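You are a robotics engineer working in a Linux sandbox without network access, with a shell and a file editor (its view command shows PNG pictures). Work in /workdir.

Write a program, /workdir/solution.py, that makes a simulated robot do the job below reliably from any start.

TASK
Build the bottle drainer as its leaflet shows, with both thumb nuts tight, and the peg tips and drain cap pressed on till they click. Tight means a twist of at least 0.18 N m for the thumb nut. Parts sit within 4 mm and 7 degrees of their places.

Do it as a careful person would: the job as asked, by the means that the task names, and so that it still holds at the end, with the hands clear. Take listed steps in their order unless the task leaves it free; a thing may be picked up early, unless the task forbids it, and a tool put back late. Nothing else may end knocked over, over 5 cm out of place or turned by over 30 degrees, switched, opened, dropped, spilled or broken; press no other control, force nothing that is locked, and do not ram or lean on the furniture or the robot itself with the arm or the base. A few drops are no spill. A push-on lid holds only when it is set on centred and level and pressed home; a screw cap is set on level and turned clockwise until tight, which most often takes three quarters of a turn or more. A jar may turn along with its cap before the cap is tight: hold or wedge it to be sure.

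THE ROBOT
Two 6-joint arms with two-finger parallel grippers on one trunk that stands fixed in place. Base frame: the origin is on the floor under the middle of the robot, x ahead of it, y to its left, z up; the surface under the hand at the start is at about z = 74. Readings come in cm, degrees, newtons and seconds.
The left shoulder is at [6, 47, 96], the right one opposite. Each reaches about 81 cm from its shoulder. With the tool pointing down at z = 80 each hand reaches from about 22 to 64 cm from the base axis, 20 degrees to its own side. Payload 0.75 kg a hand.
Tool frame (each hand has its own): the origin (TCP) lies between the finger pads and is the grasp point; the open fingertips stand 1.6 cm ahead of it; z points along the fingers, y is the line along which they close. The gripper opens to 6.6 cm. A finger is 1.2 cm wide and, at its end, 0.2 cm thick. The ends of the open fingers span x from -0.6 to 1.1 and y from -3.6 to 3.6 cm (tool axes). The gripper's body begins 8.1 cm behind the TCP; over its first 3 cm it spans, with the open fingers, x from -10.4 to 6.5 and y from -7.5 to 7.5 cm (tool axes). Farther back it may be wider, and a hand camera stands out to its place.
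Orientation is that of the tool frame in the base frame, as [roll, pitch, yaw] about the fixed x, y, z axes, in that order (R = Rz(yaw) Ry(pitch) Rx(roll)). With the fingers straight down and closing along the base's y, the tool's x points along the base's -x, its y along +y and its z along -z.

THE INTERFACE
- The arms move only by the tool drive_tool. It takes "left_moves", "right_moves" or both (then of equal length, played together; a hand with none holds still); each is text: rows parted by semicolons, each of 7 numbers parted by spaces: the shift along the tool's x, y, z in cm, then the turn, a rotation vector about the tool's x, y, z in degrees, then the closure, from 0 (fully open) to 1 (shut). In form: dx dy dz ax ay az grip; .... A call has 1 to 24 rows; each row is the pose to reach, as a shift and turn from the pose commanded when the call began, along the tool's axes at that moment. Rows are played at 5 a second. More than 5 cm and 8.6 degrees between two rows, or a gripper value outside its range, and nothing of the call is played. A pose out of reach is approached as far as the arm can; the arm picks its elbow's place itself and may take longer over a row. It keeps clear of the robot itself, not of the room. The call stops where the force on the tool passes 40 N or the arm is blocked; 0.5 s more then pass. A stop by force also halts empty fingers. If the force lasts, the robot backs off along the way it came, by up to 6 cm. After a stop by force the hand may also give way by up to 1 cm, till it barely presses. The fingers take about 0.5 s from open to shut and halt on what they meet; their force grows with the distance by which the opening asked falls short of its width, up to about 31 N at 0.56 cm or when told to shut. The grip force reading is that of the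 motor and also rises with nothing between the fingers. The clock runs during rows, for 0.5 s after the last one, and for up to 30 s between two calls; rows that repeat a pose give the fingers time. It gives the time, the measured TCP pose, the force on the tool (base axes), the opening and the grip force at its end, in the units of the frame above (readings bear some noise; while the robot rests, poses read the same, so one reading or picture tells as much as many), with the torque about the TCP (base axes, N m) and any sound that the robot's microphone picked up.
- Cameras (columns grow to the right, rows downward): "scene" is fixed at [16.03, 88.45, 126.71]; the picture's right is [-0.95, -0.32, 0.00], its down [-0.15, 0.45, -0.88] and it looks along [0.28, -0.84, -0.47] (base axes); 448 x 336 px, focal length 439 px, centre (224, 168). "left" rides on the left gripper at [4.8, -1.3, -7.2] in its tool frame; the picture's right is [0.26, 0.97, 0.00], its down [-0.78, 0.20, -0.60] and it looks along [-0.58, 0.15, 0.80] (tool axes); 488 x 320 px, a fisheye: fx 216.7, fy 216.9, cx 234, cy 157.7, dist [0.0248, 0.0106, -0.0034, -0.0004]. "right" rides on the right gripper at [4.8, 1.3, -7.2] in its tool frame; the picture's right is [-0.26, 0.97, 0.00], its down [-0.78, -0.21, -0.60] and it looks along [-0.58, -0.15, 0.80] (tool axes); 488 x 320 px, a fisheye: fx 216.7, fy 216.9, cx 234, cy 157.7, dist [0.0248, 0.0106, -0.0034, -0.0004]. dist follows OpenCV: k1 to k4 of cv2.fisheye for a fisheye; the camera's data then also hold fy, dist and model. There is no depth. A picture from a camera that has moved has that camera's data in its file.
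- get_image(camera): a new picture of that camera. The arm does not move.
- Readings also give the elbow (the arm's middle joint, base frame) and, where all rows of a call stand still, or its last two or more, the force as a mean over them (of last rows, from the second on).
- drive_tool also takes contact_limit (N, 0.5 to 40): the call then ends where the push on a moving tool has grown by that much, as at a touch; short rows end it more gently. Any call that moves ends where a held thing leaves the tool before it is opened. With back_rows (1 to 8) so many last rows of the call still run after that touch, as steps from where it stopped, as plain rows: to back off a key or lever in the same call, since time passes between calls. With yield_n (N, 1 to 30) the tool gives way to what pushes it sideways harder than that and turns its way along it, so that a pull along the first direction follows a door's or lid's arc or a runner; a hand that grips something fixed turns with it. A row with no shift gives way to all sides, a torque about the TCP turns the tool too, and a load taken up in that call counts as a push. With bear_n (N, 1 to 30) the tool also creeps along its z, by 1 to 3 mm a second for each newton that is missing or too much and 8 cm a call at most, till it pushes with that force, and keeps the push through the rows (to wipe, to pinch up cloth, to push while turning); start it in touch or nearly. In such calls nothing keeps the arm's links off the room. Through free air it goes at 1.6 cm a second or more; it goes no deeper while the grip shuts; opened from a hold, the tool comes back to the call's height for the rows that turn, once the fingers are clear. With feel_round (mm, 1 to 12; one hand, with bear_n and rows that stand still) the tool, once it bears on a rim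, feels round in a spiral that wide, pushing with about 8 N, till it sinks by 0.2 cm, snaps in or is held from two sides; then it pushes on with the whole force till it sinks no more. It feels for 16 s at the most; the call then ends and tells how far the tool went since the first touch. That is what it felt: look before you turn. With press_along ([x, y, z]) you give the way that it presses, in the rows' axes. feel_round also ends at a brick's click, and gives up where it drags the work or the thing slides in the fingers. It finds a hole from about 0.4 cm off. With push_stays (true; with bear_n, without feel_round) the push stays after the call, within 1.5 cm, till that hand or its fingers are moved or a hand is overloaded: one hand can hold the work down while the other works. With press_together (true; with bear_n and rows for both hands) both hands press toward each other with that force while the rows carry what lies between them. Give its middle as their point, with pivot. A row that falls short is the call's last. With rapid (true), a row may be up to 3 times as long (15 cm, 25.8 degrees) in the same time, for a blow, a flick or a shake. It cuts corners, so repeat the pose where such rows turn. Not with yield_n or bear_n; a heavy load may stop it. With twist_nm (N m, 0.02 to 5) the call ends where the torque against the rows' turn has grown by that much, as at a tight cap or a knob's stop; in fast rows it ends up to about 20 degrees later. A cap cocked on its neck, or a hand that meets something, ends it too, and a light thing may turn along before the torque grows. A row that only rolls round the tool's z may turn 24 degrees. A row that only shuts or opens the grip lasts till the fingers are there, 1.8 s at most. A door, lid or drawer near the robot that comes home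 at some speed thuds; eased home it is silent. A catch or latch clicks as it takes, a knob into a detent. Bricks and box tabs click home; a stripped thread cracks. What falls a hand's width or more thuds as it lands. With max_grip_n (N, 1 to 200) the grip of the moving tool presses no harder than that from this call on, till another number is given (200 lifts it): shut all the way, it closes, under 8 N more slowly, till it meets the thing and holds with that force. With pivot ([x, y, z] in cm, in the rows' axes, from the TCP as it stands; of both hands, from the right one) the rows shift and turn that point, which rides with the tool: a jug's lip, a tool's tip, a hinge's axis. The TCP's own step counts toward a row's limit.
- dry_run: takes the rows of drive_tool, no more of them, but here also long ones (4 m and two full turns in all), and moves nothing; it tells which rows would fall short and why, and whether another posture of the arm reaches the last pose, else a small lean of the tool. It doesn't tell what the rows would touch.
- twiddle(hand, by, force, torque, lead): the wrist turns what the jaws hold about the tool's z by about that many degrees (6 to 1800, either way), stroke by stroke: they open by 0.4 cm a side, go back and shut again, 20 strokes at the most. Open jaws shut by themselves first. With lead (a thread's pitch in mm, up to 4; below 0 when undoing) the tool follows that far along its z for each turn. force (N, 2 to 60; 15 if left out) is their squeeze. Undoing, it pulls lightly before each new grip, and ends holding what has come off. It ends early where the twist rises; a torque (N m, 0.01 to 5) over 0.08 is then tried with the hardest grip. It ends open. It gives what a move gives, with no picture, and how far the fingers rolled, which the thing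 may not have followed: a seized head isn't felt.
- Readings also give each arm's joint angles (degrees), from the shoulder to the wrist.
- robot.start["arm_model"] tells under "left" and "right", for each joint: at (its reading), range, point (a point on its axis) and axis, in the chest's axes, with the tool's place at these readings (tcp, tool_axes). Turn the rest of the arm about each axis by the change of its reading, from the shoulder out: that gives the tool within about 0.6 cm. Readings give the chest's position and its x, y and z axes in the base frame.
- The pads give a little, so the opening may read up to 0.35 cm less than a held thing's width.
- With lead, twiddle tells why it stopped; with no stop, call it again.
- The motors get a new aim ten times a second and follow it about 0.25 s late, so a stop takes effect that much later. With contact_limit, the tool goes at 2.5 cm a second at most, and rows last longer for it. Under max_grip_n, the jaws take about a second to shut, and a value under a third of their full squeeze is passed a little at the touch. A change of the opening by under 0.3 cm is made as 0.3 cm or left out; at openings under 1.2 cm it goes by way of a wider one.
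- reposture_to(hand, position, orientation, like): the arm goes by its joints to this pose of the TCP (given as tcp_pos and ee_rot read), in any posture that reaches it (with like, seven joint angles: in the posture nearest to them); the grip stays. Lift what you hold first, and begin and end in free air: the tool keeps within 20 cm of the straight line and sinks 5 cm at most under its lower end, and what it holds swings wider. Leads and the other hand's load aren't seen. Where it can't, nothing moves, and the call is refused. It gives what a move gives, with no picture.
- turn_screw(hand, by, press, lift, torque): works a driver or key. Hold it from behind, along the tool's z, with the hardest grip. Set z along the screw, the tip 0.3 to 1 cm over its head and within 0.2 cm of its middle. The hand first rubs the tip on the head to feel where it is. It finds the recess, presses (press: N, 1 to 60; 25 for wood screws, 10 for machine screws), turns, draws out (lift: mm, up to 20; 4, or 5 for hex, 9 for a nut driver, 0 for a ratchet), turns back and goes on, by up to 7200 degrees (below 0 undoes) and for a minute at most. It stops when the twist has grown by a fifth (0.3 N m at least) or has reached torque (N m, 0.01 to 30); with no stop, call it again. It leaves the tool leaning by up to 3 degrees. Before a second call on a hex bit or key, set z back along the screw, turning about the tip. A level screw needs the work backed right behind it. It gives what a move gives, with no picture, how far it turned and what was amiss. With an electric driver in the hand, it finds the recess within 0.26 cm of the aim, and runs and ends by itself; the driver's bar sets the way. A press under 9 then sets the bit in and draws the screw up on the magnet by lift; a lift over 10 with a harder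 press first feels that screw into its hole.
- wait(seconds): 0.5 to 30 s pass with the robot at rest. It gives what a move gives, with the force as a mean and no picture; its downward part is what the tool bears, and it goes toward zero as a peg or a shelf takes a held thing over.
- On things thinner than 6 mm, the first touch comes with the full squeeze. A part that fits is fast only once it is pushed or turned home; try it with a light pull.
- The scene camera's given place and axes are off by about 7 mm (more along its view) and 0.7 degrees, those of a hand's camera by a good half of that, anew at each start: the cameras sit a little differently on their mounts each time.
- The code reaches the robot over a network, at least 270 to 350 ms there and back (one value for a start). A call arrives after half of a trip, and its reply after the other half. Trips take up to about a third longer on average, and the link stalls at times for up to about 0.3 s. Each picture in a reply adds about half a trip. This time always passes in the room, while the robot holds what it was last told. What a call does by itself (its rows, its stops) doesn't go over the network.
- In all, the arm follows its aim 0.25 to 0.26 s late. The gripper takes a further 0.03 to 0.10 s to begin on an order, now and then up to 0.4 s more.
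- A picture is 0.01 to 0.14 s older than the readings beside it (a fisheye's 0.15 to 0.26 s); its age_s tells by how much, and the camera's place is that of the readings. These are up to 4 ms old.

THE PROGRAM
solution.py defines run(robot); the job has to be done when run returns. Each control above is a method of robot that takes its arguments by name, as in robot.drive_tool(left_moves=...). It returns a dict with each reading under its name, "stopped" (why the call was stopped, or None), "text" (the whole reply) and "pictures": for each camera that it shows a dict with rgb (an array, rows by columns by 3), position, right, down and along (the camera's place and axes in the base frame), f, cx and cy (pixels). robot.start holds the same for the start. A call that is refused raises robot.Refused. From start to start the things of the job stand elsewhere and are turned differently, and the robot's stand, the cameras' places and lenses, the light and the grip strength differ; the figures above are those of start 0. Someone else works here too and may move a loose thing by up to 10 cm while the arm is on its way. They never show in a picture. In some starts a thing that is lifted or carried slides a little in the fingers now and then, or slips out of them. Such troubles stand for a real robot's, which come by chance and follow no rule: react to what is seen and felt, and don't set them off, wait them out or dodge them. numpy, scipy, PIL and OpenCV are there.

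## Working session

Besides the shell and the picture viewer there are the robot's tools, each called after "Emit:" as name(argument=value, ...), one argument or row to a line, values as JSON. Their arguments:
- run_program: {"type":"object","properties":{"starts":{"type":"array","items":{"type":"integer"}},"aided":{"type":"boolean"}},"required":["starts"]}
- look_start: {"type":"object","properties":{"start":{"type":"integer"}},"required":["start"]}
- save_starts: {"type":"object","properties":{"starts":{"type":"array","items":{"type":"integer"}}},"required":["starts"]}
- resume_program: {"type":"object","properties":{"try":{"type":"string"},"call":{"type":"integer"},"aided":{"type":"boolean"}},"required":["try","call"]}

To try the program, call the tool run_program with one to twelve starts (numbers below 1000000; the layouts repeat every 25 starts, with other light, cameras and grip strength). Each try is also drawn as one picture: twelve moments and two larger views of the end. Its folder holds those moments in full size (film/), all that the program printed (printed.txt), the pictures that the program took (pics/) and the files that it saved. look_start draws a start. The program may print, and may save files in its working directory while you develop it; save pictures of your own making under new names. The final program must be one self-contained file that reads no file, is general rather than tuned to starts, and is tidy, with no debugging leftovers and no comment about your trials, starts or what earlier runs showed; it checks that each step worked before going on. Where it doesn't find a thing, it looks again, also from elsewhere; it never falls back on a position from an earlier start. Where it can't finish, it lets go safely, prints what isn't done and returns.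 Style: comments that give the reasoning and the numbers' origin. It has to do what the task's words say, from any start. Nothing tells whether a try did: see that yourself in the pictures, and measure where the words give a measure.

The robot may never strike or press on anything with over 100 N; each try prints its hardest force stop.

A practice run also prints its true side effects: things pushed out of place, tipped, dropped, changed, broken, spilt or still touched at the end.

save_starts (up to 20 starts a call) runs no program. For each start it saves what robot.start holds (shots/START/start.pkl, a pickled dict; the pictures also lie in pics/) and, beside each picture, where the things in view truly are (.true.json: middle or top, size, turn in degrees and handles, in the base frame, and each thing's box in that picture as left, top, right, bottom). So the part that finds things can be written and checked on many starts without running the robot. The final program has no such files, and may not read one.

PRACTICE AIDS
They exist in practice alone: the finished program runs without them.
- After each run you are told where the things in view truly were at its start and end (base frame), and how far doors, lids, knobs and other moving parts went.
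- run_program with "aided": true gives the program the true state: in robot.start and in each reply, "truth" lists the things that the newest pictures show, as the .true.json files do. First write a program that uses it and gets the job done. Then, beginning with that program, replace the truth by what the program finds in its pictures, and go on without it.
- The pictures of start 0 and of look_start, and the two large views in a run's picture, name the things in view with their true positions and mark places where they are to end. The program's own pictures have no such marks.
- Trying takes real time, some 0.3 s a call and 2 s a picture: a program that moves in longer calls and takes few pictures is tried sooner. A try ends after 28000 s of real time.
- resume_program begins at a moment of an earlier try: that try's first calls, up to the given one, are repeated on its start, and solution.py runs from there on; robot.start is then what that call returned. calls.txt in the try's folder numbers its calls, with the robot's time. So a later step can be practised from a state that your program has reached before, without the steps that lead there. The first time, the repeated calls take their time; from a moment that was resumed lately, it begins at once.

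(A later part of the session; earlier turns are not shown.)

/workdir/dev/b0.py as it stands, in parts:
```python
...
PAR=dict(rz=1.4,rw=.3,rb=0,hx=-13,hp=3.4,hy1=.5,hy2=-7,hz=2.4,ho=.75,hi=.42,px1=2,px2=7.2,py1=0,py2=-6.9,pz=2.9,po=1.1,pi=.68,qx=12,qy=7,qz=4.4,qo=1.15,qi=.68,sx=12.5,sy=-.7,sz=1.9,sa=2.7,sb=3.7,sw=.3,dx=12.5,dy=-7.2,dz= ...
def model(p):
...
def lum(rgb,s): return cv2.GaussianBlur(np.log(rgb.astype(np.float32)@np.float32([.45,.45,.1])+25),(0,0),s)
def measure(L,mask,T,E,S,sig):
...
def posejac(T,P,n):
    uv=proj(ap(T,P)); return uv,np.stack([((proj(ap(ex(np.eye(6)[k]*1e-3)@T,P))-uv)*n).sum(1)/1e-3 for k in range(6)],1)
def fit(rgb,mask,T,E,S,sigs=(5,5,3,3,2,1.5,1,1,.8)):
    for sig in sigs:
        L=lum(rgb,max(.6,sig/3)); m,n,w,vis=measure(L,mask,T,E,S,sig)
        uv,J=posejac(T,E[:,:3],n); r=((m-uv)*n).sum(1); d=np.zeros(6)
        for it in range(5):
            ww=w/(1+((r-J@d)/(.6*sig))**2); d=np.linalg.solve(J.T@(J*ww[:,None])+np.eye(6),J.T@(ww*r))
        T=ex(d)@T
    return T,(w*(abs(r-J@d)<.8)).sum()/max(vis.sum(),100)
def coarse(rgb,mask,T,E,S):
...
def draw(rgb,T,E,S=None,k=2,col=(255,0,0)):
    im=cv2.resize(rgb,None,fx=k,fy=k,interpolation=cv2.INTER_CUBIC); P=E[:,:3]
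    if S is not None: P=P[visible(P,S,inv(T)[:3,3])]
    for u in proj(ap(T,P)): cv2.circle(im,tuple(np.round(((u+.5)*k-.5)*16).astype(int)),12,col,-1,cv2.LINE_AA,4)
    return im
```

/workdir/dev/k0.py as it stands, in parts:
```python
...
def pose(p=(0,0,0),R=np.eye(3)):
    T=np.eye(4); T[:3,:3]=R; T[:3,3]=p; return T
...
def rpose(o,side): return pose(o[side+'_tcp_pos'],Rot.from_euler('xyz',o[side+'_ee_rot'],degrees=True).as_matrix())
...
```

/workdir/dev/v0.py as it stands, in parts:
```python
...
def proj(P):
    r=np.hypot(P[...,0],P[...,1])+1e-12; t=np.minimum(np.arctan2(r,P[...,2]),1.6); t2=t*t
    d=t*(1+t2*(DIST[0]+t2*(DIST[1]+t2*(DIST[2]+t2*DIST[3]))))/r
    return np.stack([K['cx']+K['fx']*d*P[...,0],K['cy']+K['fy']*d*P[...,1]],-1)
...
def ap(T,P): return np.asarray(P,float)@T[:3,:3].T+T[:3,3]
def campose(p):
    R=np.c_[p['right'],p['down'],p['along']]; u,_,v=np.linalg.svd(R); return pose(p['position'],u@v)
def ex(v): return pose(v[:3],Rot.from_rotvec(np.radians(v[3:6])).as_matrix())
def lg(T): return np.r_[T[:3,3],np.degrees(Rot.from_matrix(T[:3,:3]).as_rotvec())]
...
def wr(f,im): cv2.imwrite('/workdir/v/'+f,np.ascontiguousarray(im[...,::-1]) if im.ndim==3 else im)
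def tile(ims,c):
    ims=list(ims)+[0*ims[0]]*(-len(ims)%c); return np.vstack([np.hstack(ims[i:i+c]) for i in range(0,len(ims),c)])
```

View /workdir/v/a.png

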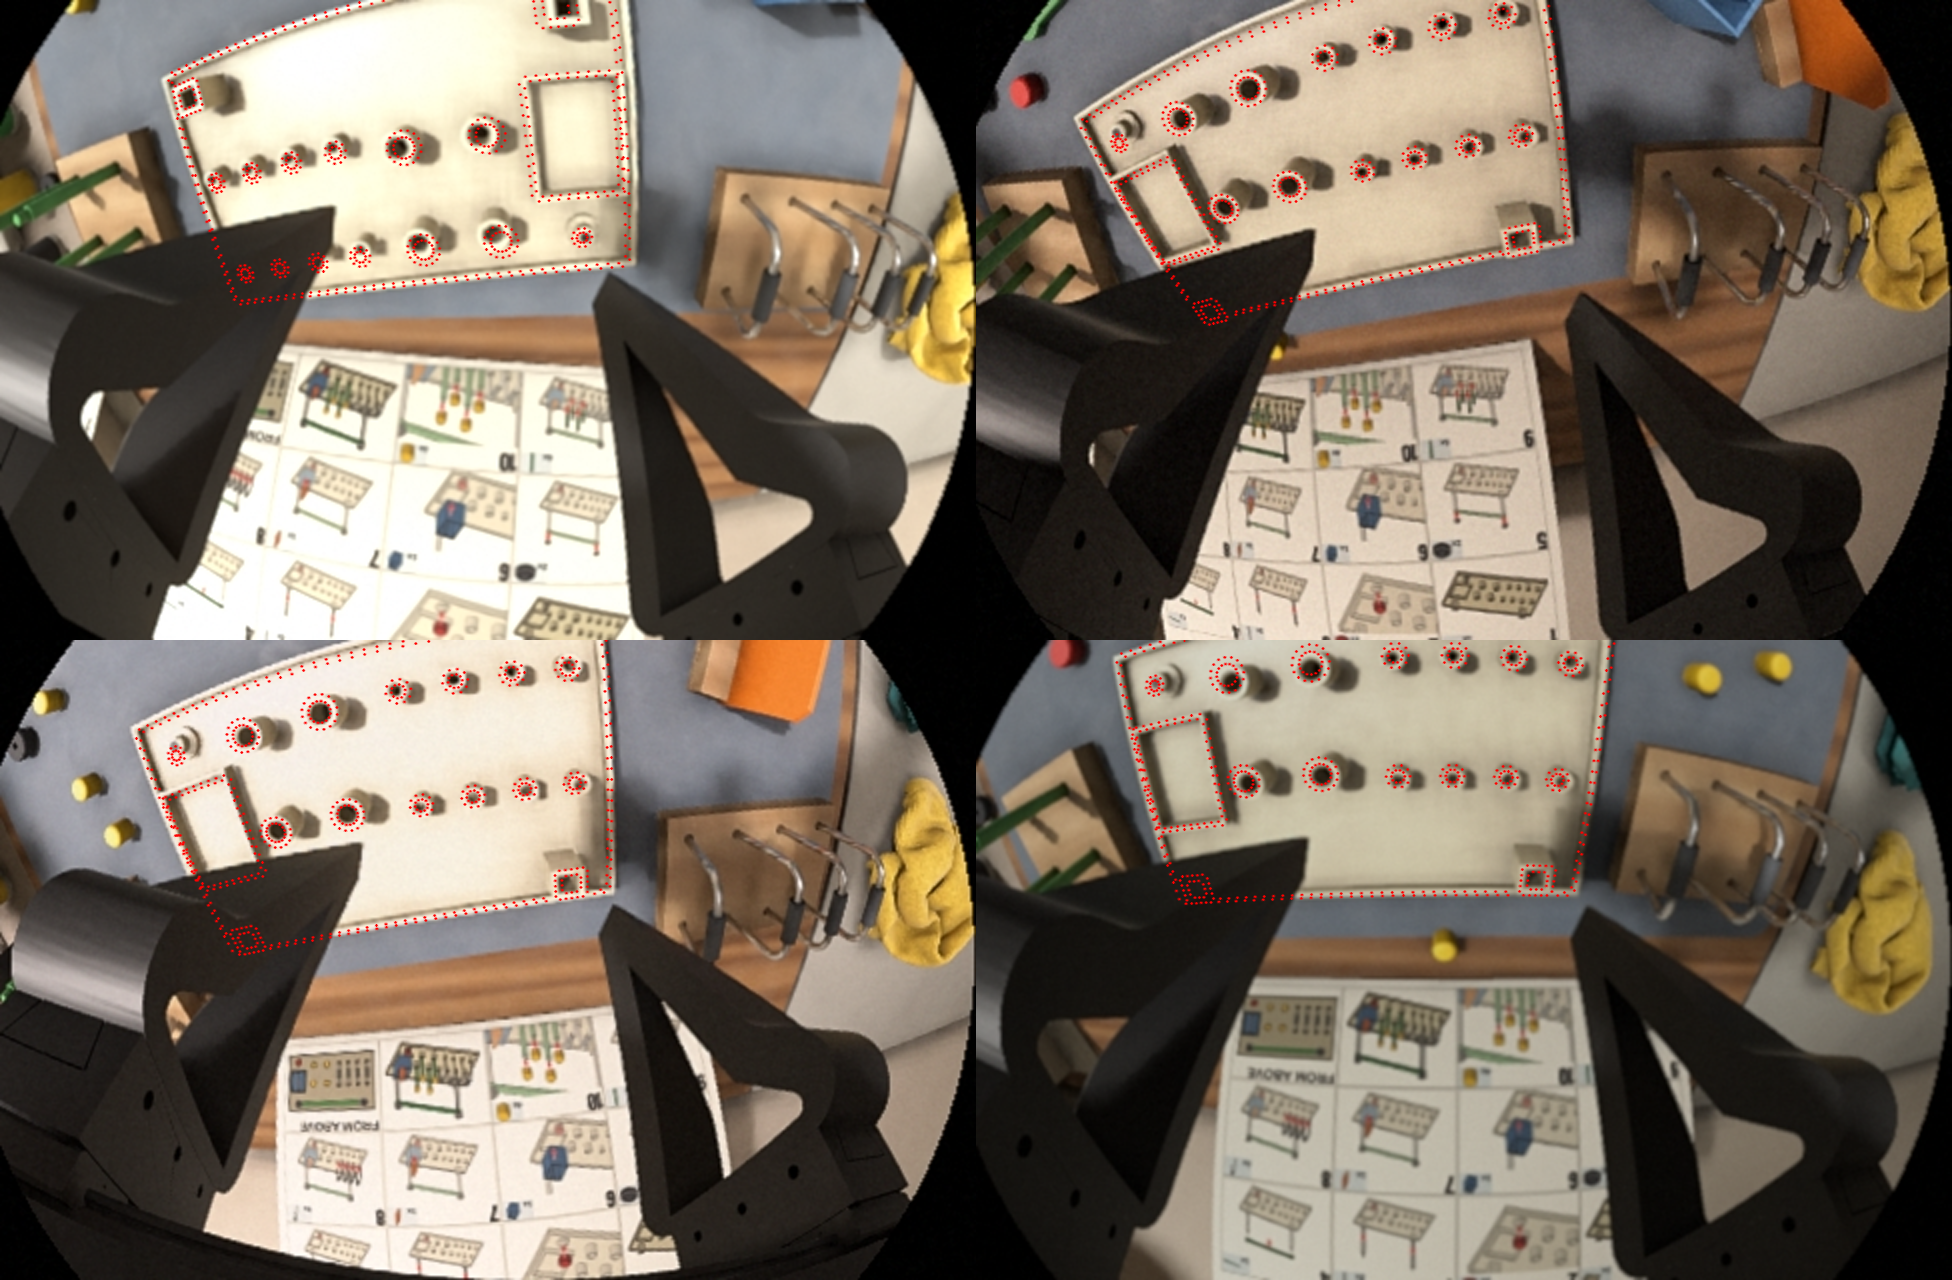

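```bash
cd /workdir && cat > t2.py <<'E'
import sys; sys.path.insert(0,'dev')
from b0 import *
D=pickle.load(open('v/D.pkl','rb')); p=dict(PAR); keys=[k for k in p if k not in('rb',)]
def ba(p,sig,keys):
    E,S,G=model(p); dP=[(model({**p,k:p[k]+1e-3})[0][:,:3]-E[:,:3]) for k in keys]
    H=np.eye(len(keys))*10; b=np.zeros(len(keys)); qs=np.array([d['q'] for d in D])
    for d in D:
        rgb=d['e']['pic']['rgb']; d['T'],d['q']=fit(rgb,d['mask'],d['T'],E,S,(sig*1.5,sig,sig)); T=d['T']
        if d['q']<np.percentile(qs,20): continue
        m,n,w,_=measure(lum(rgb,.6),d['mask'],T,E,S,sig); uv,J=posejac(T,E[:,:3],n); r=((m-uv)*n).sum(1); w=w/(1+(r/(.6*sig))**2)
        A=np.stack([((proj(ap(T,E[:,:3]+x))-uv)*n).sum(1)/1e-3 for x in dP],1)
        Q=np.linalg.inv(J.T@(J*w[:,None])+np.eye(6)*1e-3); X=A.T@(J*w[:,None])
        H+=A.T@(A*w[:,None])-X@Q@X.T; b+=A.T@(w*r)-X@Q@(J.T@(w*r))
    x=np.linalg.solve(H,b)*1.5
    for k,v in zip(keys,x): p[k]+=v
    print(sig,np.percentile([d['q'] for d in D],[5,25,50,75]),abs(x).max())
for sig in [3,3,3,2,2,2,2,1.5,1.5,1.5]: ba(p,sig,keys)
E,S,G=model(p)
for d in D:
    T0=inv(campose(d['e']['pic']))@d['TB']; rgb=d['e']['pic']['rgb']
    d['T'],d['q']=max([fit(rgb,d['mask'],T,E,S,(3,3,2,1.5,1,1,.8)) for T in coarse(rgb,d['mask'],T0,E[G!=1],S)[:3]+[d['T']]],key=lambda x:x[1])
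for sig in [1.5,1,1,1,1,.8,.8,.8]: ba(p,sig,keys)
print({k:round(float(v),3) for k,v in p.items()})
pickle.dump((p,D),open('v/D2.pkl','wb')); E,S,G=model(p)
print(np.sort([d['q'] for d in D])[:20])
wr('a.png',tile([draw(d['e']['pic']['rgb'],d['T'],E,S) for d in D[5::32][:2]+sorted(D,key=lambda d:d['q'])[:2]],2))
E
time python3 t2.py
```

```text
3 [0.22 0.25 0.29 0.33] 0.49743493089576757
3 [0.35 0.43 0.48 0.54] 0.5542155133721856
3 [0.6  0.7  0.74 0.77] 0.051707116364385144
2 [0.67 0.75 0.8  0.82] 0.04236397224474438
2 [0.69 0.76 0.8  0.83] 0.01094827152007236
2 [0.69 0.76 0.8  0.83] 0.0034296158309640966
2 [0.69 0.76 0.8  0.83] 0.002559389956338531
1.5 [0.69 0.77 0.81 0.84] 0.00885235934820377
1.5 [0.7  0.76 0.8  0.84] 0.003259740735299035
1.5 [0.7  0.76 0.81 0.83] 0.002392691519025713
1.5 [0.7  0.76 0.81 0.84] 0.0020966155504760454
1 [0.7  0.77 0.81 0.83] 0.005768741880418093
1 [0.7  0.77 0.81 0.83] 0.0019486470726985511
1 [0.7  0.76 0.8  0.83] 0.002907516676843779
1 [0.7  0.76 0.81 0.83] 0.001875795354513626
0.8 [0.69 0.76 0.8  0.83] 0.004377945231162707
0.8 [0.69 0.76 0.8  0.83] 0.0017093296359619607
0.8 [0.69 0.76 0.8  0.83] 0.001955241189176112
{'rz': 1.545, 'rw': 0.476, 'rb': 0.0, 'hx': -13.48, 'hp': 3.393, 'hy1': 1.25, 'hy2': -6.236, 'hz': 2.409, 'ho': 0.72, 'hi': 0.281, 'px1': 1.188, 'px2': 6.18, 'py1': 0.499, 'py2': -5.986, 'pz': 3.208, 'po': 1.075, 'pi': 0.584, 'qx': 11.977, 'qy': 7.39, 'qz': 4.069, 'qo': 1.139, 'qi': 0.601, 'sx': 12.165, 'sy': -0.505, 'sz': 2.035, 'sa': 2.653, 'sb': 3.65, 'sw': 0.409, 'dx': 12.17, 'dy': -7.192, 'dz': 2.316, 'do': 0.678, 'di': 0.318}
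[0.59 0.63 0.65 0.66 0.66 0.67 0.68 0.68 0.68 0.69 0.69 0.7  0.7  0.7  0.71 0.72 0.72 0.72 0.72 0.73]
real	2m36.881s
user	2m34.108s
sys	0m2.410s
```

View /workdir/v/a.png

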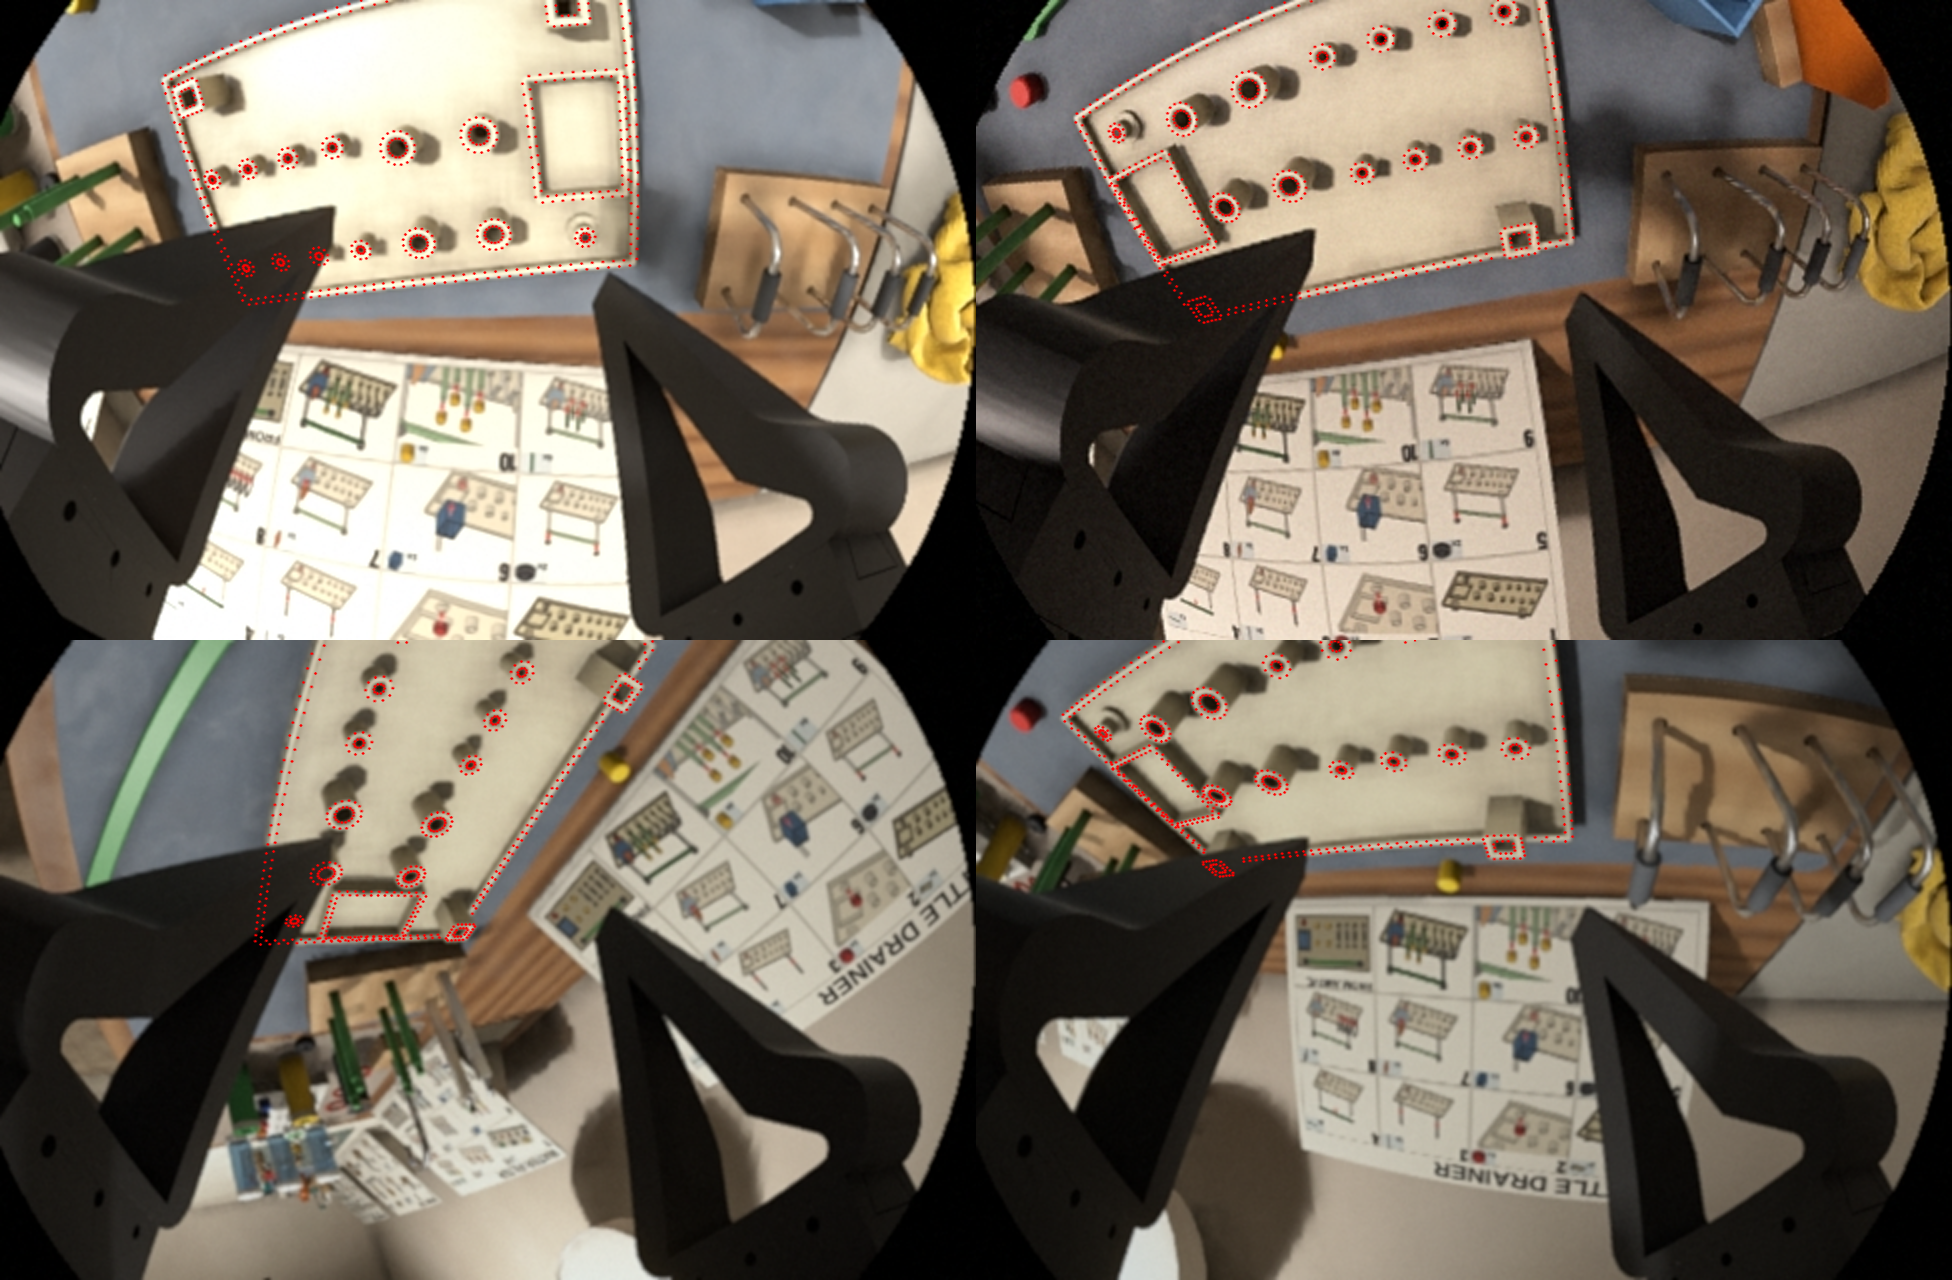

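```bash
cd /workdir && cat > t3.py <<'E'
import sys; sys.path.insert(0,'dev')
from b0 import *
from scipy.optimize import least_squares
p,D=pickle.load(open('v/D2.pkl','rb'))
for side in CAM:
    u,_,v=np.linalg.svd(CAM[side][:3,:3]); CAM[side][:3,:3]=u@v
    X=np.mean([inv(rpose(d['e']['o'],side))@campose(d['e']['pic']) for d in D if d['side']==side],0); u,_,v=np.linalg.svd(X[:3,:3]); CAM[side][:3,:3]=u@v
    print(np.round(X,4).tolist())
R=[]
for d in D:
    side=d['side']; Cn=campose(d['e']['pic']); Ct=d['TB']@pose([0,0,.33])@inv(d['T']); T=rpose(d['e']['o'],side)
    R.append(dict(s=d['s'],side=side,q=rq(d['e']['o'],side),Cn=Cn,Ct=Ct,T=T,TB=d['TB'],qc=ik(side,d['e']['C'])))
pickle.dump((R,CAM),open('v/R.pkl','wb'))
for s,side in [(0,'left'),(0,'right'),(22,'left')]:
  print(s,side)
  for r in sorted([r for r in R if r['s']==s and r['side']==side],key=lambda r:r['q'][5]):
    Tn=r['Cn']@inv(CAM[side]); Tt=r['Ct']@inv(CAM[side]); e=lg(inv(Tn)@Tt)
    print(r['q'].round(0),'tool',e,'wrist',rz(r['q'][5])@e[:3],rz(r['q'][5])@e[3:],(inv(r['T'])@r['Cn'])[:3,3])
E
python3 t3.py
```

```text
[[0.2563, -0.7757, -0.5767, 4.7759], [0.9666, 0.2056, 0.153, -1.256], [-0.0001, -0.5967, 0.8025, -7.0452], [0.0, 0.0, 0.0, 1.0]]
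[[-0.2558, -0.7759, -0.5767, 4.8445], [0.9667, -0.2053, -0.1526, 1.2997], [0.0, -0.5965, 0.8026, -7.3248], [0.0, 0.0, 0.0, 1.0]]
0 left
[ -47.   12.  120.   29.   24. -144.] tool [-0.43 -0.14 -0.37 -1.    0.99 -4.6 ] wrist [ 0.27  0.37 -0.37] [ 1.39 -0.22 -4.6 ] [ 4.75 -1.13 -7.21]
[ -40.   21.   93.    5.   52. -144.] tool [ 0.17 -0.05 -0.41 -2.26  2.61 -2.86] wrist [-0.16 -0.06 -0.41] [ 3.36 -0.8  -2.86] [ 4.7  -1.22 -7.14]
[ -42.   17.   88.   -1.   62. -130.] tool [ 0.4  -0.03 -0.59 -1.67  3.79 -2.17] wrist [-0.28 -0.28 -0.59] [ 3.97 -1.16 -2.17] [ 4.7  -1.21 -7.13]
[ -40.   25.   72.   -2.   69. -125.] tool [ 0.32 -0.04 -0.55 -1.33  4.08 -1.58] wrist [-0.22 -0.23 -0.55] [ 4.09 -1.27 -1.58] [ 4.73 -1.23 -7.15]
[ -39.   27.   79.   -5.   60. -123.] tool [ 0.31 -0.24 -0.62 -1.01  3.91 -2.27] wrist [-0.37 -0.13 -0.62] [ 3.83 -1.26 -2.27] [ 4.72 -1.2  -7.15]
[-45.  46.  41.  -0.  94. -68.] tool [ 0.22 -0.01 -0.58  3.5   4.57  0.62] wrist [ 0.07 -0.21 -0.58] [ 5.54 -1.58  0.62] [ 4.84 -1.17 -7.11]
[-36.  33.  65.   0.  83. -28.] tool [ 0.34 -0.16 -0.43  5.72  1.09 -0.39] wrist [ 0.23 -0.31 -0.43] [ 5.57 -1.69 -0.39] [ 4.9  -1.21 -7.08]
[-38.  42.  46.   0.  93. -19.] tool [ 0.27 -0.06 -0.46  5.97  0.34  0.52] wrist [ 0.24 -0.14 -0.46] [ 5.76 -1.61  0.52] [ 4.93 -1.2  -7.11]
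[-34.   9. 114.   2.  27.  -4.] tool [ 0.04  0.5  -0.5   1.68 -1.27 -4.25] wrist [ 0.08  0.5  -0.5 ] [ 1.57 -1.4  -4.25] [ 5.01 -1.23 -7.16]
[-40.  14. 101.   6.  52.  15.] tool [ 0.23 -0.17 -0.3   3.37 -2.38 -3.1 ] wrist [ 0.26 -0.1  -0.3 ] [ 3.87 -1.43 -3.1 ] [ 4.97 -1.29 -7.15]
[-47.   9. 108.  21.  38.  24.] tool [ 0.57  0.05 -0.27  2.25 -1.78 -3.85] wrist [ 0.5   0.28 -0.27] [ 2.78 -0.69 -3.85] [ 4.94 -1.38 -7.19]
[-39.  39.  61.   0.  82.  36.] tool [ 0.1  -0.16 -0.45  4.06 -4.58 -0.55] wrist [ 0.17 -0.07 -0.45] [ 5.98 -1.34 -0.55] [ 4.94 -1.31 -7.11]
[-39.  51.  44.   0.  87.  78.] tool [ 0.15 -0.04 -0.51  0.25 -5.98 -0.09] wrist [ 0.07  0.14 -0.51] [ 5.91 -0.97 -0.09] [ 4.87 -1.4  -7.11]
[-37.  51.  42.   0.  91. 100.] tool [ 0.14 -0.06 -0.47 -1.94 -5.75  0.33] wrist [ 0.03  0.14 -0.47] [ 6.01 -0.87  0.33] [ 4.85 -1.39 -7.11]
[-46.  10. 108.  23.  38. 106.] tool [ 0.3  -0.46 -0.22 -0.99 -2.74 -3.74] wrist [ 0.36  0.42 -0.22] [ 2.91 -0.19 -3.74] [ 4.74 -1.43 -7.15]
[-36.  44.  46.   0.  91. 119.] tool [ 0.1  -0.05 -0.43 -3.56 -4.78  0.36] wrist [-0.    0.11 -0.43] [ 5.91 -0.82  0.36] [ 4.8  -1.37 -7.12]
0 right
[  46.   34.   56.    5.   76. -164.] tool [-0.22 -0.38  0.12  1.84  1.57  2.61] wrist [0.1  0.43 0.12] [-1.34 -2.01  2.61] [ 4.85  1.19 -7.34]
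[  44.   23.   85.   10.   46. -157.] tool [-0.24 -0.37 -0.06  1.52  1.7   2.93] wrist [ 0.08  0.43 -0.06] [-0.75 -2.15  2.93] [ 4.87  1.18 -7.32]
[  48.   50.   43.    4.   64. -136.] tool [-0.34 -0.47 -0.05  2.26  0.57  2.78] wrist [-0.09  0.57 -0.05] [-1.22 -1.98  2.78] [ 4.87  1.18 -7.29]
[  51.   43.   50.   -3.   66. -122.] tool [-0.48 -0.47 -0.04  2.39  0.06  2.63] wrist [-0.15  0.66 -0.04] [-1.22 -2.06  2.63] [ 4.82  1.16 -7.32]
[  39.   20.   95.   18.   39. -113.] tool [-0.25 -0.44 -0.16  2.16 -0.01  3.01] wrist [-0.31  0.4  -0.16] [-0.84 -1.99  3.01] [ 4.76  1.17 -7.29]
[53. 43. 46. -2. 79. 11.] tool [-0.56  0.34 -0.03 -1.29 -1.93  2.44] wrist [-0.61  0.23 -0.03] [-0.9  -2.13  2.44] [ 4.75  1.35 -7.36]
[45. 48. 42.  5. 74. 11.] tool [-0.51  0.24  0.01 -1.28 -2.09  2.62] wrist [-0.55  0.14  0.01] [-0.86 -2.29  2.62] [ 4.75  1.36 -7.35]
[53. 52. 43.  1. 74. 24.] tool [-0.42  0.35 -0.   -1.52 -1.72  2.58] wrist [-0.53  0.16 -0.  ] [-0.7  -2.19  2.58] [ 4.8   1.38 -7.35]
[52. 43. 49. -0. 69. 78.] tool [-0.07  0.22 -0.03 -2.23  0.22  2.56] wrist [-0.23 -0.02 -0.03] [-0.69 -2.13  2.56] [ 4.88  1.36 -7.3 ]
[48. 51. 41.  1. 75. 90.] tool [ 0.    0.15  0.02 -2.    0.62  2.48] wrist [-0.15  0.    0.02] [-0.62 -2.    2.48] [ 4.92  1.34 -7.34]
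[45. 41. 68. 11. 44. 93.] tool [-0.17  0.19 -0.16 -2.08  0.62  2.93] wrist [-0.18 -0.18 -0.16] [-0.52 -2.1   2.93] [ 4.91  1.33 -7.3 ]
[ 55.  18.  92.  -5.  42. 106.] tool [-0.    0.06 -0.11 -1.8   1.04  2.95] wrist [-0.06 -0.02 -0.11] [-0.5  -2.01  2.95] [ 4.91  1.39 -7.32]
[ 40.  34.  81.  16.  39. 112.] tool [-0.15  0.18 -0.13 -1.61  1.07  3.02] wrist [-0.11 -0.21 -0.13] [-0.4  -1.9   3.02] [ 4.93  1.32 -7.3 ]
[ 49.  49.  41.   3.  77. 130.] tool [ 0.11 -0.15  0.06 -0.98  1.74  2.39] wrist [0.05 0.18 0.06] [-0.69 -1.87  2.39] [ 4.9   1.29 -7.32]
[ 52.  36.  75. -10.  41. 146.] tool [ 0.04 -0.16 -0.11 -0.48  1.88  2.94] wrist [ 0.05  0.15 -0.11] [-0.66 -1.82  2.94] [ 4.92  1.33 -7.31]
[ 59.  18.  91. -18.  47. 146.] tool [ 0.15 -0.26 -0.13 -0.44  1.93  2.81] wrist [ 0.02  0.3  -0.13] [-0.71 -1.85  2.81] [ 4.89  1.33 -7.34]
22 left
[ -46.    9.  124.   31.   23. -146.] tool [ 1.    0.02 -0.42  0.86  1.86 -1.82] wrist [-0.82 -0.57 -0.42] [ 0.31 -2.02 -1.82] [ 4.69 -1.22 -7.15]
[ -39.   18.   98.    6.   50. -145.] tool [ 0.59  0.28 -0.24  1.19  1.71 -1.77] wrist [-0.32 -0.57 -0.24] [ 0.01 -2.08 -1.77] [ 4.71 -1.31 -7.13]
[ -40.   13.   94.   -1.   60. -130.] tool [ 0.56  0.13 -0.21  1.64  1.3  -1.79] wrist [-0.26 -0.51 -0.21] [-0.06 -2.1  -1.79] [ 4.68 -1.29 -7.12]
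[ -38.   21.   79.   -2.   66. -125.] tool [ 0.59  0.19 -0.11  1.89  0.92 -1.7 ] wrist [-0.18 -0.59 -0.11] [-0.34 -2.08 -1.7 ] [ 4.68 -1.29 -7.14]
[ -38.   23.   86.   -5.   58. -122.] tool [ 0.49  0.1  -0.15  1.76  1.1  -1.76] wrist [-0.18 -0.46 -0.15] [-0.01 -2.08 -1.76] [ 4.74 -1.28 -7.14]
[-44.  38.  54.  -0.  88. -68.] tool [ 0.33 -0.48 -0.15  1.74 -0.89 -1.82] wrist [-0.33 -0.48 -0.15] [-0.19 -1.94 -1.82] [ 4.78 -1.2  -7.1 ]
[-35.  28.  73.   0.  79. -27.] tool [ 0.05 -0.46 -0.1   0.87 -2.13 -1.78] wrist [-0.17 -0.43 -0.1 ] [-0.21 -2.29 -1.78] [ 4.81 -1.22 -7.06]
[-36.  36.  56.  -0.  89. -19.] tool [-0.07 -0.48 -0.09  0.5  -2.17 -1.88] wrist [-0.22 -0.43 -0.09] [-0.22 -2.21 -1.88] [ 4.86 -1.15 -7.11]
[-32.   6. 119.   2.  26.  -4.] tool [-0.35 -0.45 -0.21  0.52 -2.35 -1.52] wrist [-0.39 -0.42 -0.21] [ 0.33 -2.39 -1.52] [ 4.91 -1.16 -7.14]
[-39.  11. 105.   7.  51.  15.] tool [-0.48 -0.42 -0.18 -0.72 -2.43 -1.69] wrist [-0.35 -0.53 -0.18] [-0.08 -2.54 -1.69] [ 4.93 -1.19 -7.1 ]
[-46.   6. 112.  22.  37.  22.] tool [-0.78 -0.14 -0.43 -0.66 -2.33 -1.71] wrist [-0.67 -0.43 -0.43] [ 0.27 -2.4  -1.71] [ 4.95 -1.31 -7.13]
[-38.  33.  69.  -0.  78.  36.] tool [-0.56 -0.22 -0.1  -1.41 -1.62 -1.89] wrist [-0.32 -0.51 -0.1 ] [-0.2  -2.13 -1.89] [ 4.92 -1.23 -7.1 ]
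[-38.  44.  56.   0.  81.  78.] tool [-0.68  0.17 -0.11 -2.13 -0.15 -1.86] wrist [-0.3  -0.63 -0.11] [-0.28 -2.11 -1.86] [ 4.95 -1.31 -7.12]
[-36.  42.  54.   0.  84. 100.] tool [-0.54  0.35 -0.1  -2.04  0.6  -1.82] wrist [-0.25 -0.6  -0.1 ] [-0.23 -2.11 -1.82] [ 4.94 -1.35 -7.08]
[-45.   6. 113.  24.  37. 104.] tool [-0.44  0.84 -0.39 -2.19  0.61 -1.7 ] wrist [-0.71 -0.64 -0.39] [-0.05 -2.27 -1.7 ] [ 4.8  -1.38 -7.14]
[-35.  38.  57.   0.  87. 118.] tool [-0.44  0.47 -0.05 -1.74  1.2  -1.86] wrist [-0.2  -0.61 -0.05] [-0.22 -2.1  -1.86] [ 4.91 -1.35 -7.14]
```

```bash
cd /workdir && cat > t4.py <<'E'
import sys; sys.path.insert(0,'dev')
from b0 import *
from scipy.optimize import least_squares
R,CAM=pickle.load(open('v/R.pkl','rb'))
def grav(q):
    # rough gravity torques, normalised
    R1=rz(q[0]); e=R1@ry(q[1])@UP; R3=R1@ry(q[1]+q[2]); w=e+R3[:,2]*L2; R4=R3@rz(q[3]); z=(R4@ry(q[4]))[:,2]
    g=np.array([0,0,-1.]); h=w+8*z
    tq=lambda ax,o,ms:sum(m*np.cross(p-o,g)@ax for m,p in ms)
    return np.array([tq(R1[:,1],0*e,[(.8,e*.65),(.7,(e+w)/2),(1,h)])/80,tq(R1[:,1],e,[(.7,(e+w)/2),(1,h)])/40,tq(R3[:,2],w,[(1,h)])/8,tq(R4[:,1],w,[(1,h)])/8])
for mode in sys.argv[1:]:
 print(mode)
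 for s in [0,9,15,22,24,6]:
  for side in ['left','right']:
    A=[r for r in R if r['s']==s and r['side']==side]
    X=CAM[side]@ex(np.mean([lg(inv(fk(side,r['q'])@CAM[side])@r['Cn']) for r in A],0))
    for r in A: r['qq']=ik(side,r['Cn']@inv(X)); r['g']=grav(r['qq'])
    def res(x,reg=True):
        out=[]
        for r in A:
            q=r['qq']+x[:6]
            if 'g' in mode: q=q+np.r_[0,r['g']*x[18:22],0]
            if 'k' in mode: q=q+(r['qq']-[0,30,70,0,70,0])/60*x[22:28]
            T=fk(side,q)
            if 'b' in mode: T=r['TB']@ex(x[12:18])@inv(r['TB'])@T
            out.append(lg(inv(T@ex(x[6:12]))@r['Ct']@inv(X)))
        return np.r_[(np.array(out)/[.05,.05,.05,.15,.15,.15]).ravel(),x/np.r_[[4]*6,[.4]*3,[.5]*3,[.3]*3,.3,.3,.4,[1]*4,[.5]*6]] if reg else np.array(out)
    x=least_squares(res,np.zeros(28)).x
    print(s,side[0],'rms',res(x,False).std(0),'dq',x[:6],'X',x[6:12],*(['B',x[12:18]] if 'b' in mode else []),*([x[18:22]] if 'g' in mode else []),*([x[22:]] if 'k' in mode else []))
E
python3 t4.py o b gb gbk
```

```text
o
0 l rms [0.06 0.09 0.08 0.14 0.12 0.07] dq [ 1.86 -0.96  0.78 -5.47 -0.79  2.16] X [ 0.21 -0.03  0.03  0.22 -0.37  0.03]
0 r rms [0.09 0.12 0.04 0.17 0.13 0.07] dq [ 0.   -0.95  1.73  0.97 -2.72  2.18] X [-0.31 -0.09  0.09  0.04 -0.19  0.03]
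9 l rms [0.09 0.11 0.12 0.14 0.13 0.1 ] dq [-1.33  2.15 -2.62  4.69  1.95  0.33] X [ 0.77 -0.2  -0.7   0.13 -0.14  0.01]
9 r rms [0.08 0.07 0.04 0.16 0.26 0.08] dq [-1.2   0.26 -0.67  2.29  1.44 -1.3 ] X [ 0.05 -0.25  0.19 -0.25  0.17 -0.02]
15 l rms [0.04 0.04 0.04 0.11 0.08 0.06] dq [-0.36 -0.22  0.1   0.3  -0.27  2.39] X [ 0.65 -0.6  -1.35  0.14  0.44  0.04]
15 r rms [0.04 0.04 0.04 0.08 0.14 0.06] dq [-0.15 -0.38  0.38  0.43  0.11  1.66] X [ 0.31  0.41 -0.07  0.24  0.44  0.03]
22 l rms [0.08 0.1  0.09 0.12 0.14 0.07] dq [-0.77 -1.12  1.14  0.38 -2.11 -2.64] X [-0.03  0.04  0.25  0.01 -0.08 -0.04]
22 r rms [0.11 0.15 0.04 0.23 0.2  0.16] dq [ 1.24 -0.87  2.13 -1.74 -3.48  0.16] X [-0.25  0.11 -0.03  0.19 -0.3   0.  ]
24 l rms [0.03 0.04 0.04 0.12 0.12 0.05] dq [ 0.9   0.39 -0.83 -2.22  1.45 -2.04] X [-0.22  0.22  0.29  0.03 -0.38 -0.03]
24 r rms [0.08 0.25 0.19 0.38 0.25 0.17] dq [-0.88  0.85 -1.8   0.23  4.45 -3.83] X [-0.39 -0.02  0.78 -0.04 -0.32 -0.06]
6 l rms [0.05 0.05 0.05 0.11 0.11 0.06] dq [ 0.59 -0.31  0.29 -1.7  -0.16 -3.74] X [ 0.33  0.27 -0.18 -0.29  0.22 -0.06]
6 r rms [0.06 0.09 0.06 0.1  0.17 0.12] dq [ 1.19 -0.7   0.72 -1.76 -1.99  1.57] X [ 0.23  0.08 -0.13  0.15  0.39  0.02]
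b
0 l rms [0.02 0.04 0.03 0.1  0.09 0.07] dq [ 1.95 -0.58  0.33 -5.27 -0.92  2.61] X [ 0.19 -0.01  0.16  0.2  -0.36  0.04] B [0.09 0.37 0.2  0.37 0.11 0.4 ]
0 r rms [0.03 0.03 0.03 0.09 0.1  0.06] dq [ 0.02  0.03  0.15  0.95 -2.25  2.22] X [-0.35 -0.08  0.11  0.09 -0.22  0.03] B [-0.33  0.33  0.09 -0.04 -0.04 -0.02]
9 l rms [0.03 0.02 0.04 0.09 0.1  0.06] dq [-1.38 -0.09 -0.23  4.94  1.57  0.44] X [ 0.75 -0.19  0.06  0.13 -0.15  0.01] B [ 0.51  0.25 -0.11 -0.39  0.07  0.27]
9 r rms [0.03 0.03 0.03 0.07 0.1  0.08] dq [-0.7  -0.05 -0.13  1.95  1.15 -0.26] X [ 0.05 -0.25  0.21 -0.32  0.14 -0.  ] B [ 0.11  0.26  0.03 -0.12  0.07  0.51]
15 l rms [0.03 0.03 0.02 0.09 0.08 0.06] dq [-0.22 -0.24  0.13  0.27 -0.44  2.71] X [ 0.64 -0.59 -1.23  0.13  0.45  0.04] B [ 0.   -0.15  0.1  -0.11  0.06  0.2 ]
15 r rms [0.04 0.03 0.04 0.08 0.13 0.06] dq [-0.07 -0.39  0.38  0.28 -0.01  1.72] X [0.31 0.4  0.03 0.24 0.42 0.03] B [ 0.07 -0.08  0.05 -0.19  0.02 -0.03]
22 l rms [0.04 0.05 0.04 0.12 0.13 0.07] dq [-0.67 -0.31  0.15  0.49 -2.02 -2.27] X [-0.04  0.05  0.2  -0.01 -0.07 -0.04] B [-0.16 -0.43  0.09 -0.19 -0.14  0.28]
22 r rms [0.03 0.04 0.03 0.1  0.1  0.09] dq [ 0.82  0.12  0.16 -1.15 -2.72 -0.68] X [-0.27  0.12  0.23  0.27 -0.29 -0.01] B [ 0.43 -0.51  0.08  0.22 -0.22 -0.32]
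24 l rms [0.03 0.03 0.03 0.13 0.09 0.06] dq [ 0.8   0.03 -0.43 -2.07  1.38 -2.18] X [-0.22  0.21  0.38  0.03 -0.39 -0.03] B [ 0.07  0.1   0.   -0.12 -0.08 -0.  ]
24 r rms [0.05 0.17 0.18 0.32 0.13 0.06] dq [-0.53 -0.27  0.45  0.34  3.59 -2.58] X [-0.38 -0.02  0.18 -0.11 -0.29 -0.04] B [-0.32  0.74 -0.43  0.48 -0.31  0.9 ]
6 l rms [0.03 0.03 0.03 0.11 0.07 0.06] dq [ 0.53 -0.63  0.55 -1.31 -0.22 -3.63] X [ 0.32  0.27 -0.01 -0.3   0.21 -0.06] B [ 0.15 -0.07  0.06 -0.36 -0.27  0.28]
6 r rms [0.04 0.04 0.02 0.1  0.11 0.06] dq [ 1.4  -0.23 -0.42 -2.32 -1.48  1.71] X [0.22 0.08 0.07 0.18 0.36 0.03] B [ 0.24 -0.27 -0.01 -0.46  0.3  -0.14]
gb
0 l rms [0.02 0.03 0.03 0.11 0.08 0.06] dq [ 1.98 -0.99  0.2  -5.28 -0.91  2.68] X [ 0.19 -0.01  0.21  0.19 -0.35  0.04] B [0.02 0.32 0.18 0.36 0.12 0.43] [0.18 0.35 0.28 0.02]
0 r rms [0.03 0.03 0.03 0.1  0.09 0.05] dq [ 0.03 -0.01 -0.67  0.92 -2.2   2.2 ] X [-0.35 -0.08  0.08  0.09 -0.23  0.03] B [-0.29  0.3   0.07 -0.02 -0.07 -0.04] [-0.02  0.89 -0.01 -0.27]
9 l rms [0.03 0.02 0.04 0.09 0.1  0.06] dq [-1.37 -0.04 -0.43  4.94  1.55  0.45] X [ 0.75 -0.19  0.06  0.13 -0.15  0.01] B [ 0.51  0.25 -0.09 -0.38  0.07  0.27] [-0.04  0.2   0.06 -0.01]
9 r rms [0.02 0.03 0.03 0.07 0.09 0.08] dq [-0.71 -0.41 -0.48  1.94  1.19 -0.28] X [ 0.06 -0.26  0.2  -0.32  0.13 -0.  ] B [ 0.06  0.3  -0.05 -0.12  0.09  0.49] [0.18 0.45 0.06 0.07]
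15 l rms [0.03 0.03 0.02 0.1  0.08 0.05] dq [-0.21 -0.34 -0.29  0.26 -0.47  2.75] X [ 0.64 -0.59 -1.2   0.13  0.45  0.04] B [ 0.03 -0.12  0.12 -0.09  0.06  0.2 ] [0.04 0.52 0.29 0.07]
15 r rms [0.04 0.03 0.04 0.08 0.13 0.06] dq [-0.08 -0.54  0.03  0.27 -0.01  1.71] X [0.31 0.4  0.04 0.24 0.42 0.03] B [ 0.04 -0.06  0.05 -0.18  0.05 -0.05] [0.08 0.4  0.15 0.07]
22 l rms [0.04 0.05 0.04 0.14 0.12 0.07] dq [-0.64 -0.65  0.07  0.47 -2.04 -2.21] X [-0.04  0.05  0.23 -0.02 -0.07 -0.03] B [-0.09 -0.37  0.09 -0.17 -0.14  0.3 ] [ 0.15  0.31  0.33 -0.  ]
22 r rms [0.03 0.04 0.03 0.1  0.09 0.09] dq [ 0.82 -0.12 -0.27 -1.15 -2.68 -0.7 ] X [-0.27  0.12  0.23  0.27 -0.3  -0.01] B [ 0.37 -0.48  0.07  0.24 -0.16 -0.33] [ 0.12  0.53  0.22 -0.03]
24 l rms [0.03 0.03 0.03 0.12 0.1  0.05] dq [ 0.84 -0.22 -0.6  -2.1   1.36 -2.12] X [-0.22  0.22  0.38  0.03 -0.39 -0.03] B [ 0.12  0.15 -0.03 -0.11 -0.06  0.01] [ 0.1   0.36  0.03 -0.1 ]
24 r rms [0.06 0.17 0.18 0.3  0.12 0.07] dq [-0.51  0.45 -1.61  0.31  3.1  -2.57] X [-0.38 -0.02  0.39 -0.11 -0.27 -0.04] B [-0.21  0.65 -0.2   0.42 -0.32  0.89] [-0.49  1.79  0.34  1.11]
6 l rms [0.02 0.03 0.03 0.11 0.07 0.06] dq [ 0.57 -0.75  0.25 -1.36 -0.26 -3.58] X [ 0.32  0.28 -0.02 -0.3   0.21 -0.06] B [ 0.19 -0.03  0.05 -0.33 -0.25  0.28] [ 0.03  0.45  0.07 -0.1 ]
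6 r rms [0.04 0.03 0.02 0.09 0.1  0.06] dq [ 1.4  -0.41 -0.76 -2.31 -1.51  1.68] X [0.22 0.08 0.14 0.18 0.36 0.03] B [ 0.21 -0.26  0.07 -0.43  0.37 -0.16] [0.09 0.4  0.43 0.19]
gbk
0 l rms [0.02 0.03 0.03 0.11 0.07 0.05] dq [ 1.85 -0.99  0.57 -5.31 -1.03  2.69] X [ 0.2  -0.01  0.13  0.19 -0.35  0.04] B [0.01 0.3  0.18 0.33 0.1  0.41] [ 0.22  0.07 -0.25  0.11] [-0.21 -0.23 -0.19 -0.3  -0.03 -0.02]
0 r rms [0.03 0.03 0.03 0.1  0.09 0.04] dq [-0.11 -0.31 -0.06  0.92 -2.19  2.2 ] X [-0.35 -0.08  0.1   0.09 -0.23  0.03] B [-0.23  0.24  0.   -0.04 -0.1  -0.04] [ 0.06  0.5   0.02 -0.28] [ 0.16 -0.19 -0.27 -0.07 -0.24 -0.02]
9 l rms [0.03 0.02 0.03 0.09 0.1  0.05] dq [-1.43  0.03 -0.18  4.93  1.49  0.46] X [ 0.76 -0.19  0.03  0.13 -0.15  0.01] B [ 0.52  0.26 -0.09 -0.37  0.07  0.27] [-0.11  0.02 -0.09  0.07] [-0.08 -0.05 -0.12 -0.13 -0.02  0.01]
9 r rms [0.03 0.03 0.03 0.08 0.08 0.06] dq [-0.71 -0.64 -0.29  1.96  1.23 -0.28] X [ 0.06 -0.26  0.19 -0.32  0.13 -0.  ] B [ 0.04  0.32 -0.08 -0.1   0.09  0.5 ] [0.37 0.3  0.2  0.03] [-0.01 -0.15 -0.06 -0.02 -0.07 -0.03]
15 l rms [0.03 0.03 0.02 0.1  0.08 0.05] dq [-0.17 -0.69 -0.23  0.28 -0.4   2.74] X [ 0.64 -0.59 -1.19  0.13  0.45  0.04] B [ 0.04 -0.12  0.11 -0.09  0.03  0.21] [ 0.35  0.44  0.01 -0.01] [ 0.08 -0.17  0.02 -0.22 -0.05  0.01]
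15 r rms [0.04 0.03 0.03 0.08 0.12 0.06] dq [-0.11 -0.75  0.46  0.28 -0.05  1.71] X [0.31 0.4  0.04 0.24 0.42 0.03] B [ 0.01 -0.03  0.03 -0.17  0.06 -0.04] [0.19 0.09 0.16 0.18] [ 0.04 -0.13 -0.12 -0.04 -0.04 -0.01]
22 l rms [0.04 0.05 0.04 0.13 0.12 0.06] dq [-0.64 -0.54  0.39  0.49 -2.09 -2.23] X [-0.04  0.05  0.19 -0.02 -0.07 -0.03] B [-0.04 -0.31  0.05 -0.16 -0.17  0.3 ] [-0.08  0.22  0.05 -0.18] [ 0.02  0.03 -0.22 -0.19 -0.24  0.01]
22 r rms [0.03 0.04 0.03 0.1  0.08 0.08] dq [ 0.89 -0.3   0.25 -1.14 -2.76 -0.7 ] X [-0.27  0.12  0.18  0.27 -0.3  -0.01] B [ 0.31 -0.43  0.04  0.27 -0.14 -0.33] [0.22 0.15 0.27 0.02] [-0.1  -0.22 -0.22 -0.09 -0.11 -0.02]
24 l rms [0.03 0.03 0.03 0.12 0.1  0.04] dq [ 0.8  -0.21 -0.1  -2.1   1.26 -2.13] X [-0.22  0.22  0.31  0.03 -0.39 -0.03] B [ 0.16  0.21 -0.06 -0.09 -0.07 -0.01] [-0.01  0.1  -0.36 -0.16] [-0.06 -0.14 -0.28 -0.23 -0.19 -0.  ]
24 r rms [0.06 0.17 0.17 0.29 0.12 0.06] dq [-0.58 -2.38 -0.93  0.27  2.96 -2.58] X [-0.38 -0.03  0.41 -0.11 -0.27 -0.04] B [-0.26  0.68 -0.21  0.41 -0.28  0.87] [2.   1.3  0.26 1.38] [ 0.09 -1.61 -0.26 -0.11 -0.01 -0.02]
6 l rms [0.02 0.03 0.03 0.11 0.06 0.05] dq [ 0.54 -0.84  0.73 -1.36 -0.33 -3.58] X [ 0.33  0.28 -0.08 -0.3   0.21 -0.06] B [ 0.22  0.03  0.02 -0.31 -0.26  0.27] [ 0.04  0.19 -0.29 -0.11] [-0.04 -0.17 -0.23 -0.21 -0.14  0.01]
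6 r rms [0.04 0.03 0.02 0.1  0.1  0.05] dq [ 1.26 -0.63 -0.51 -2.33 -1.5   1.67] X [0.22 0.07 0.18 0.17 0.36 0.03] B [ 0.15 -0.22  0.02 -0.43  0.41 -0.18] [0.12 0.3  0.33 0.16] [ 0.16 -0.15 -0.24 -0.1  -0.22 -0.  ]
```

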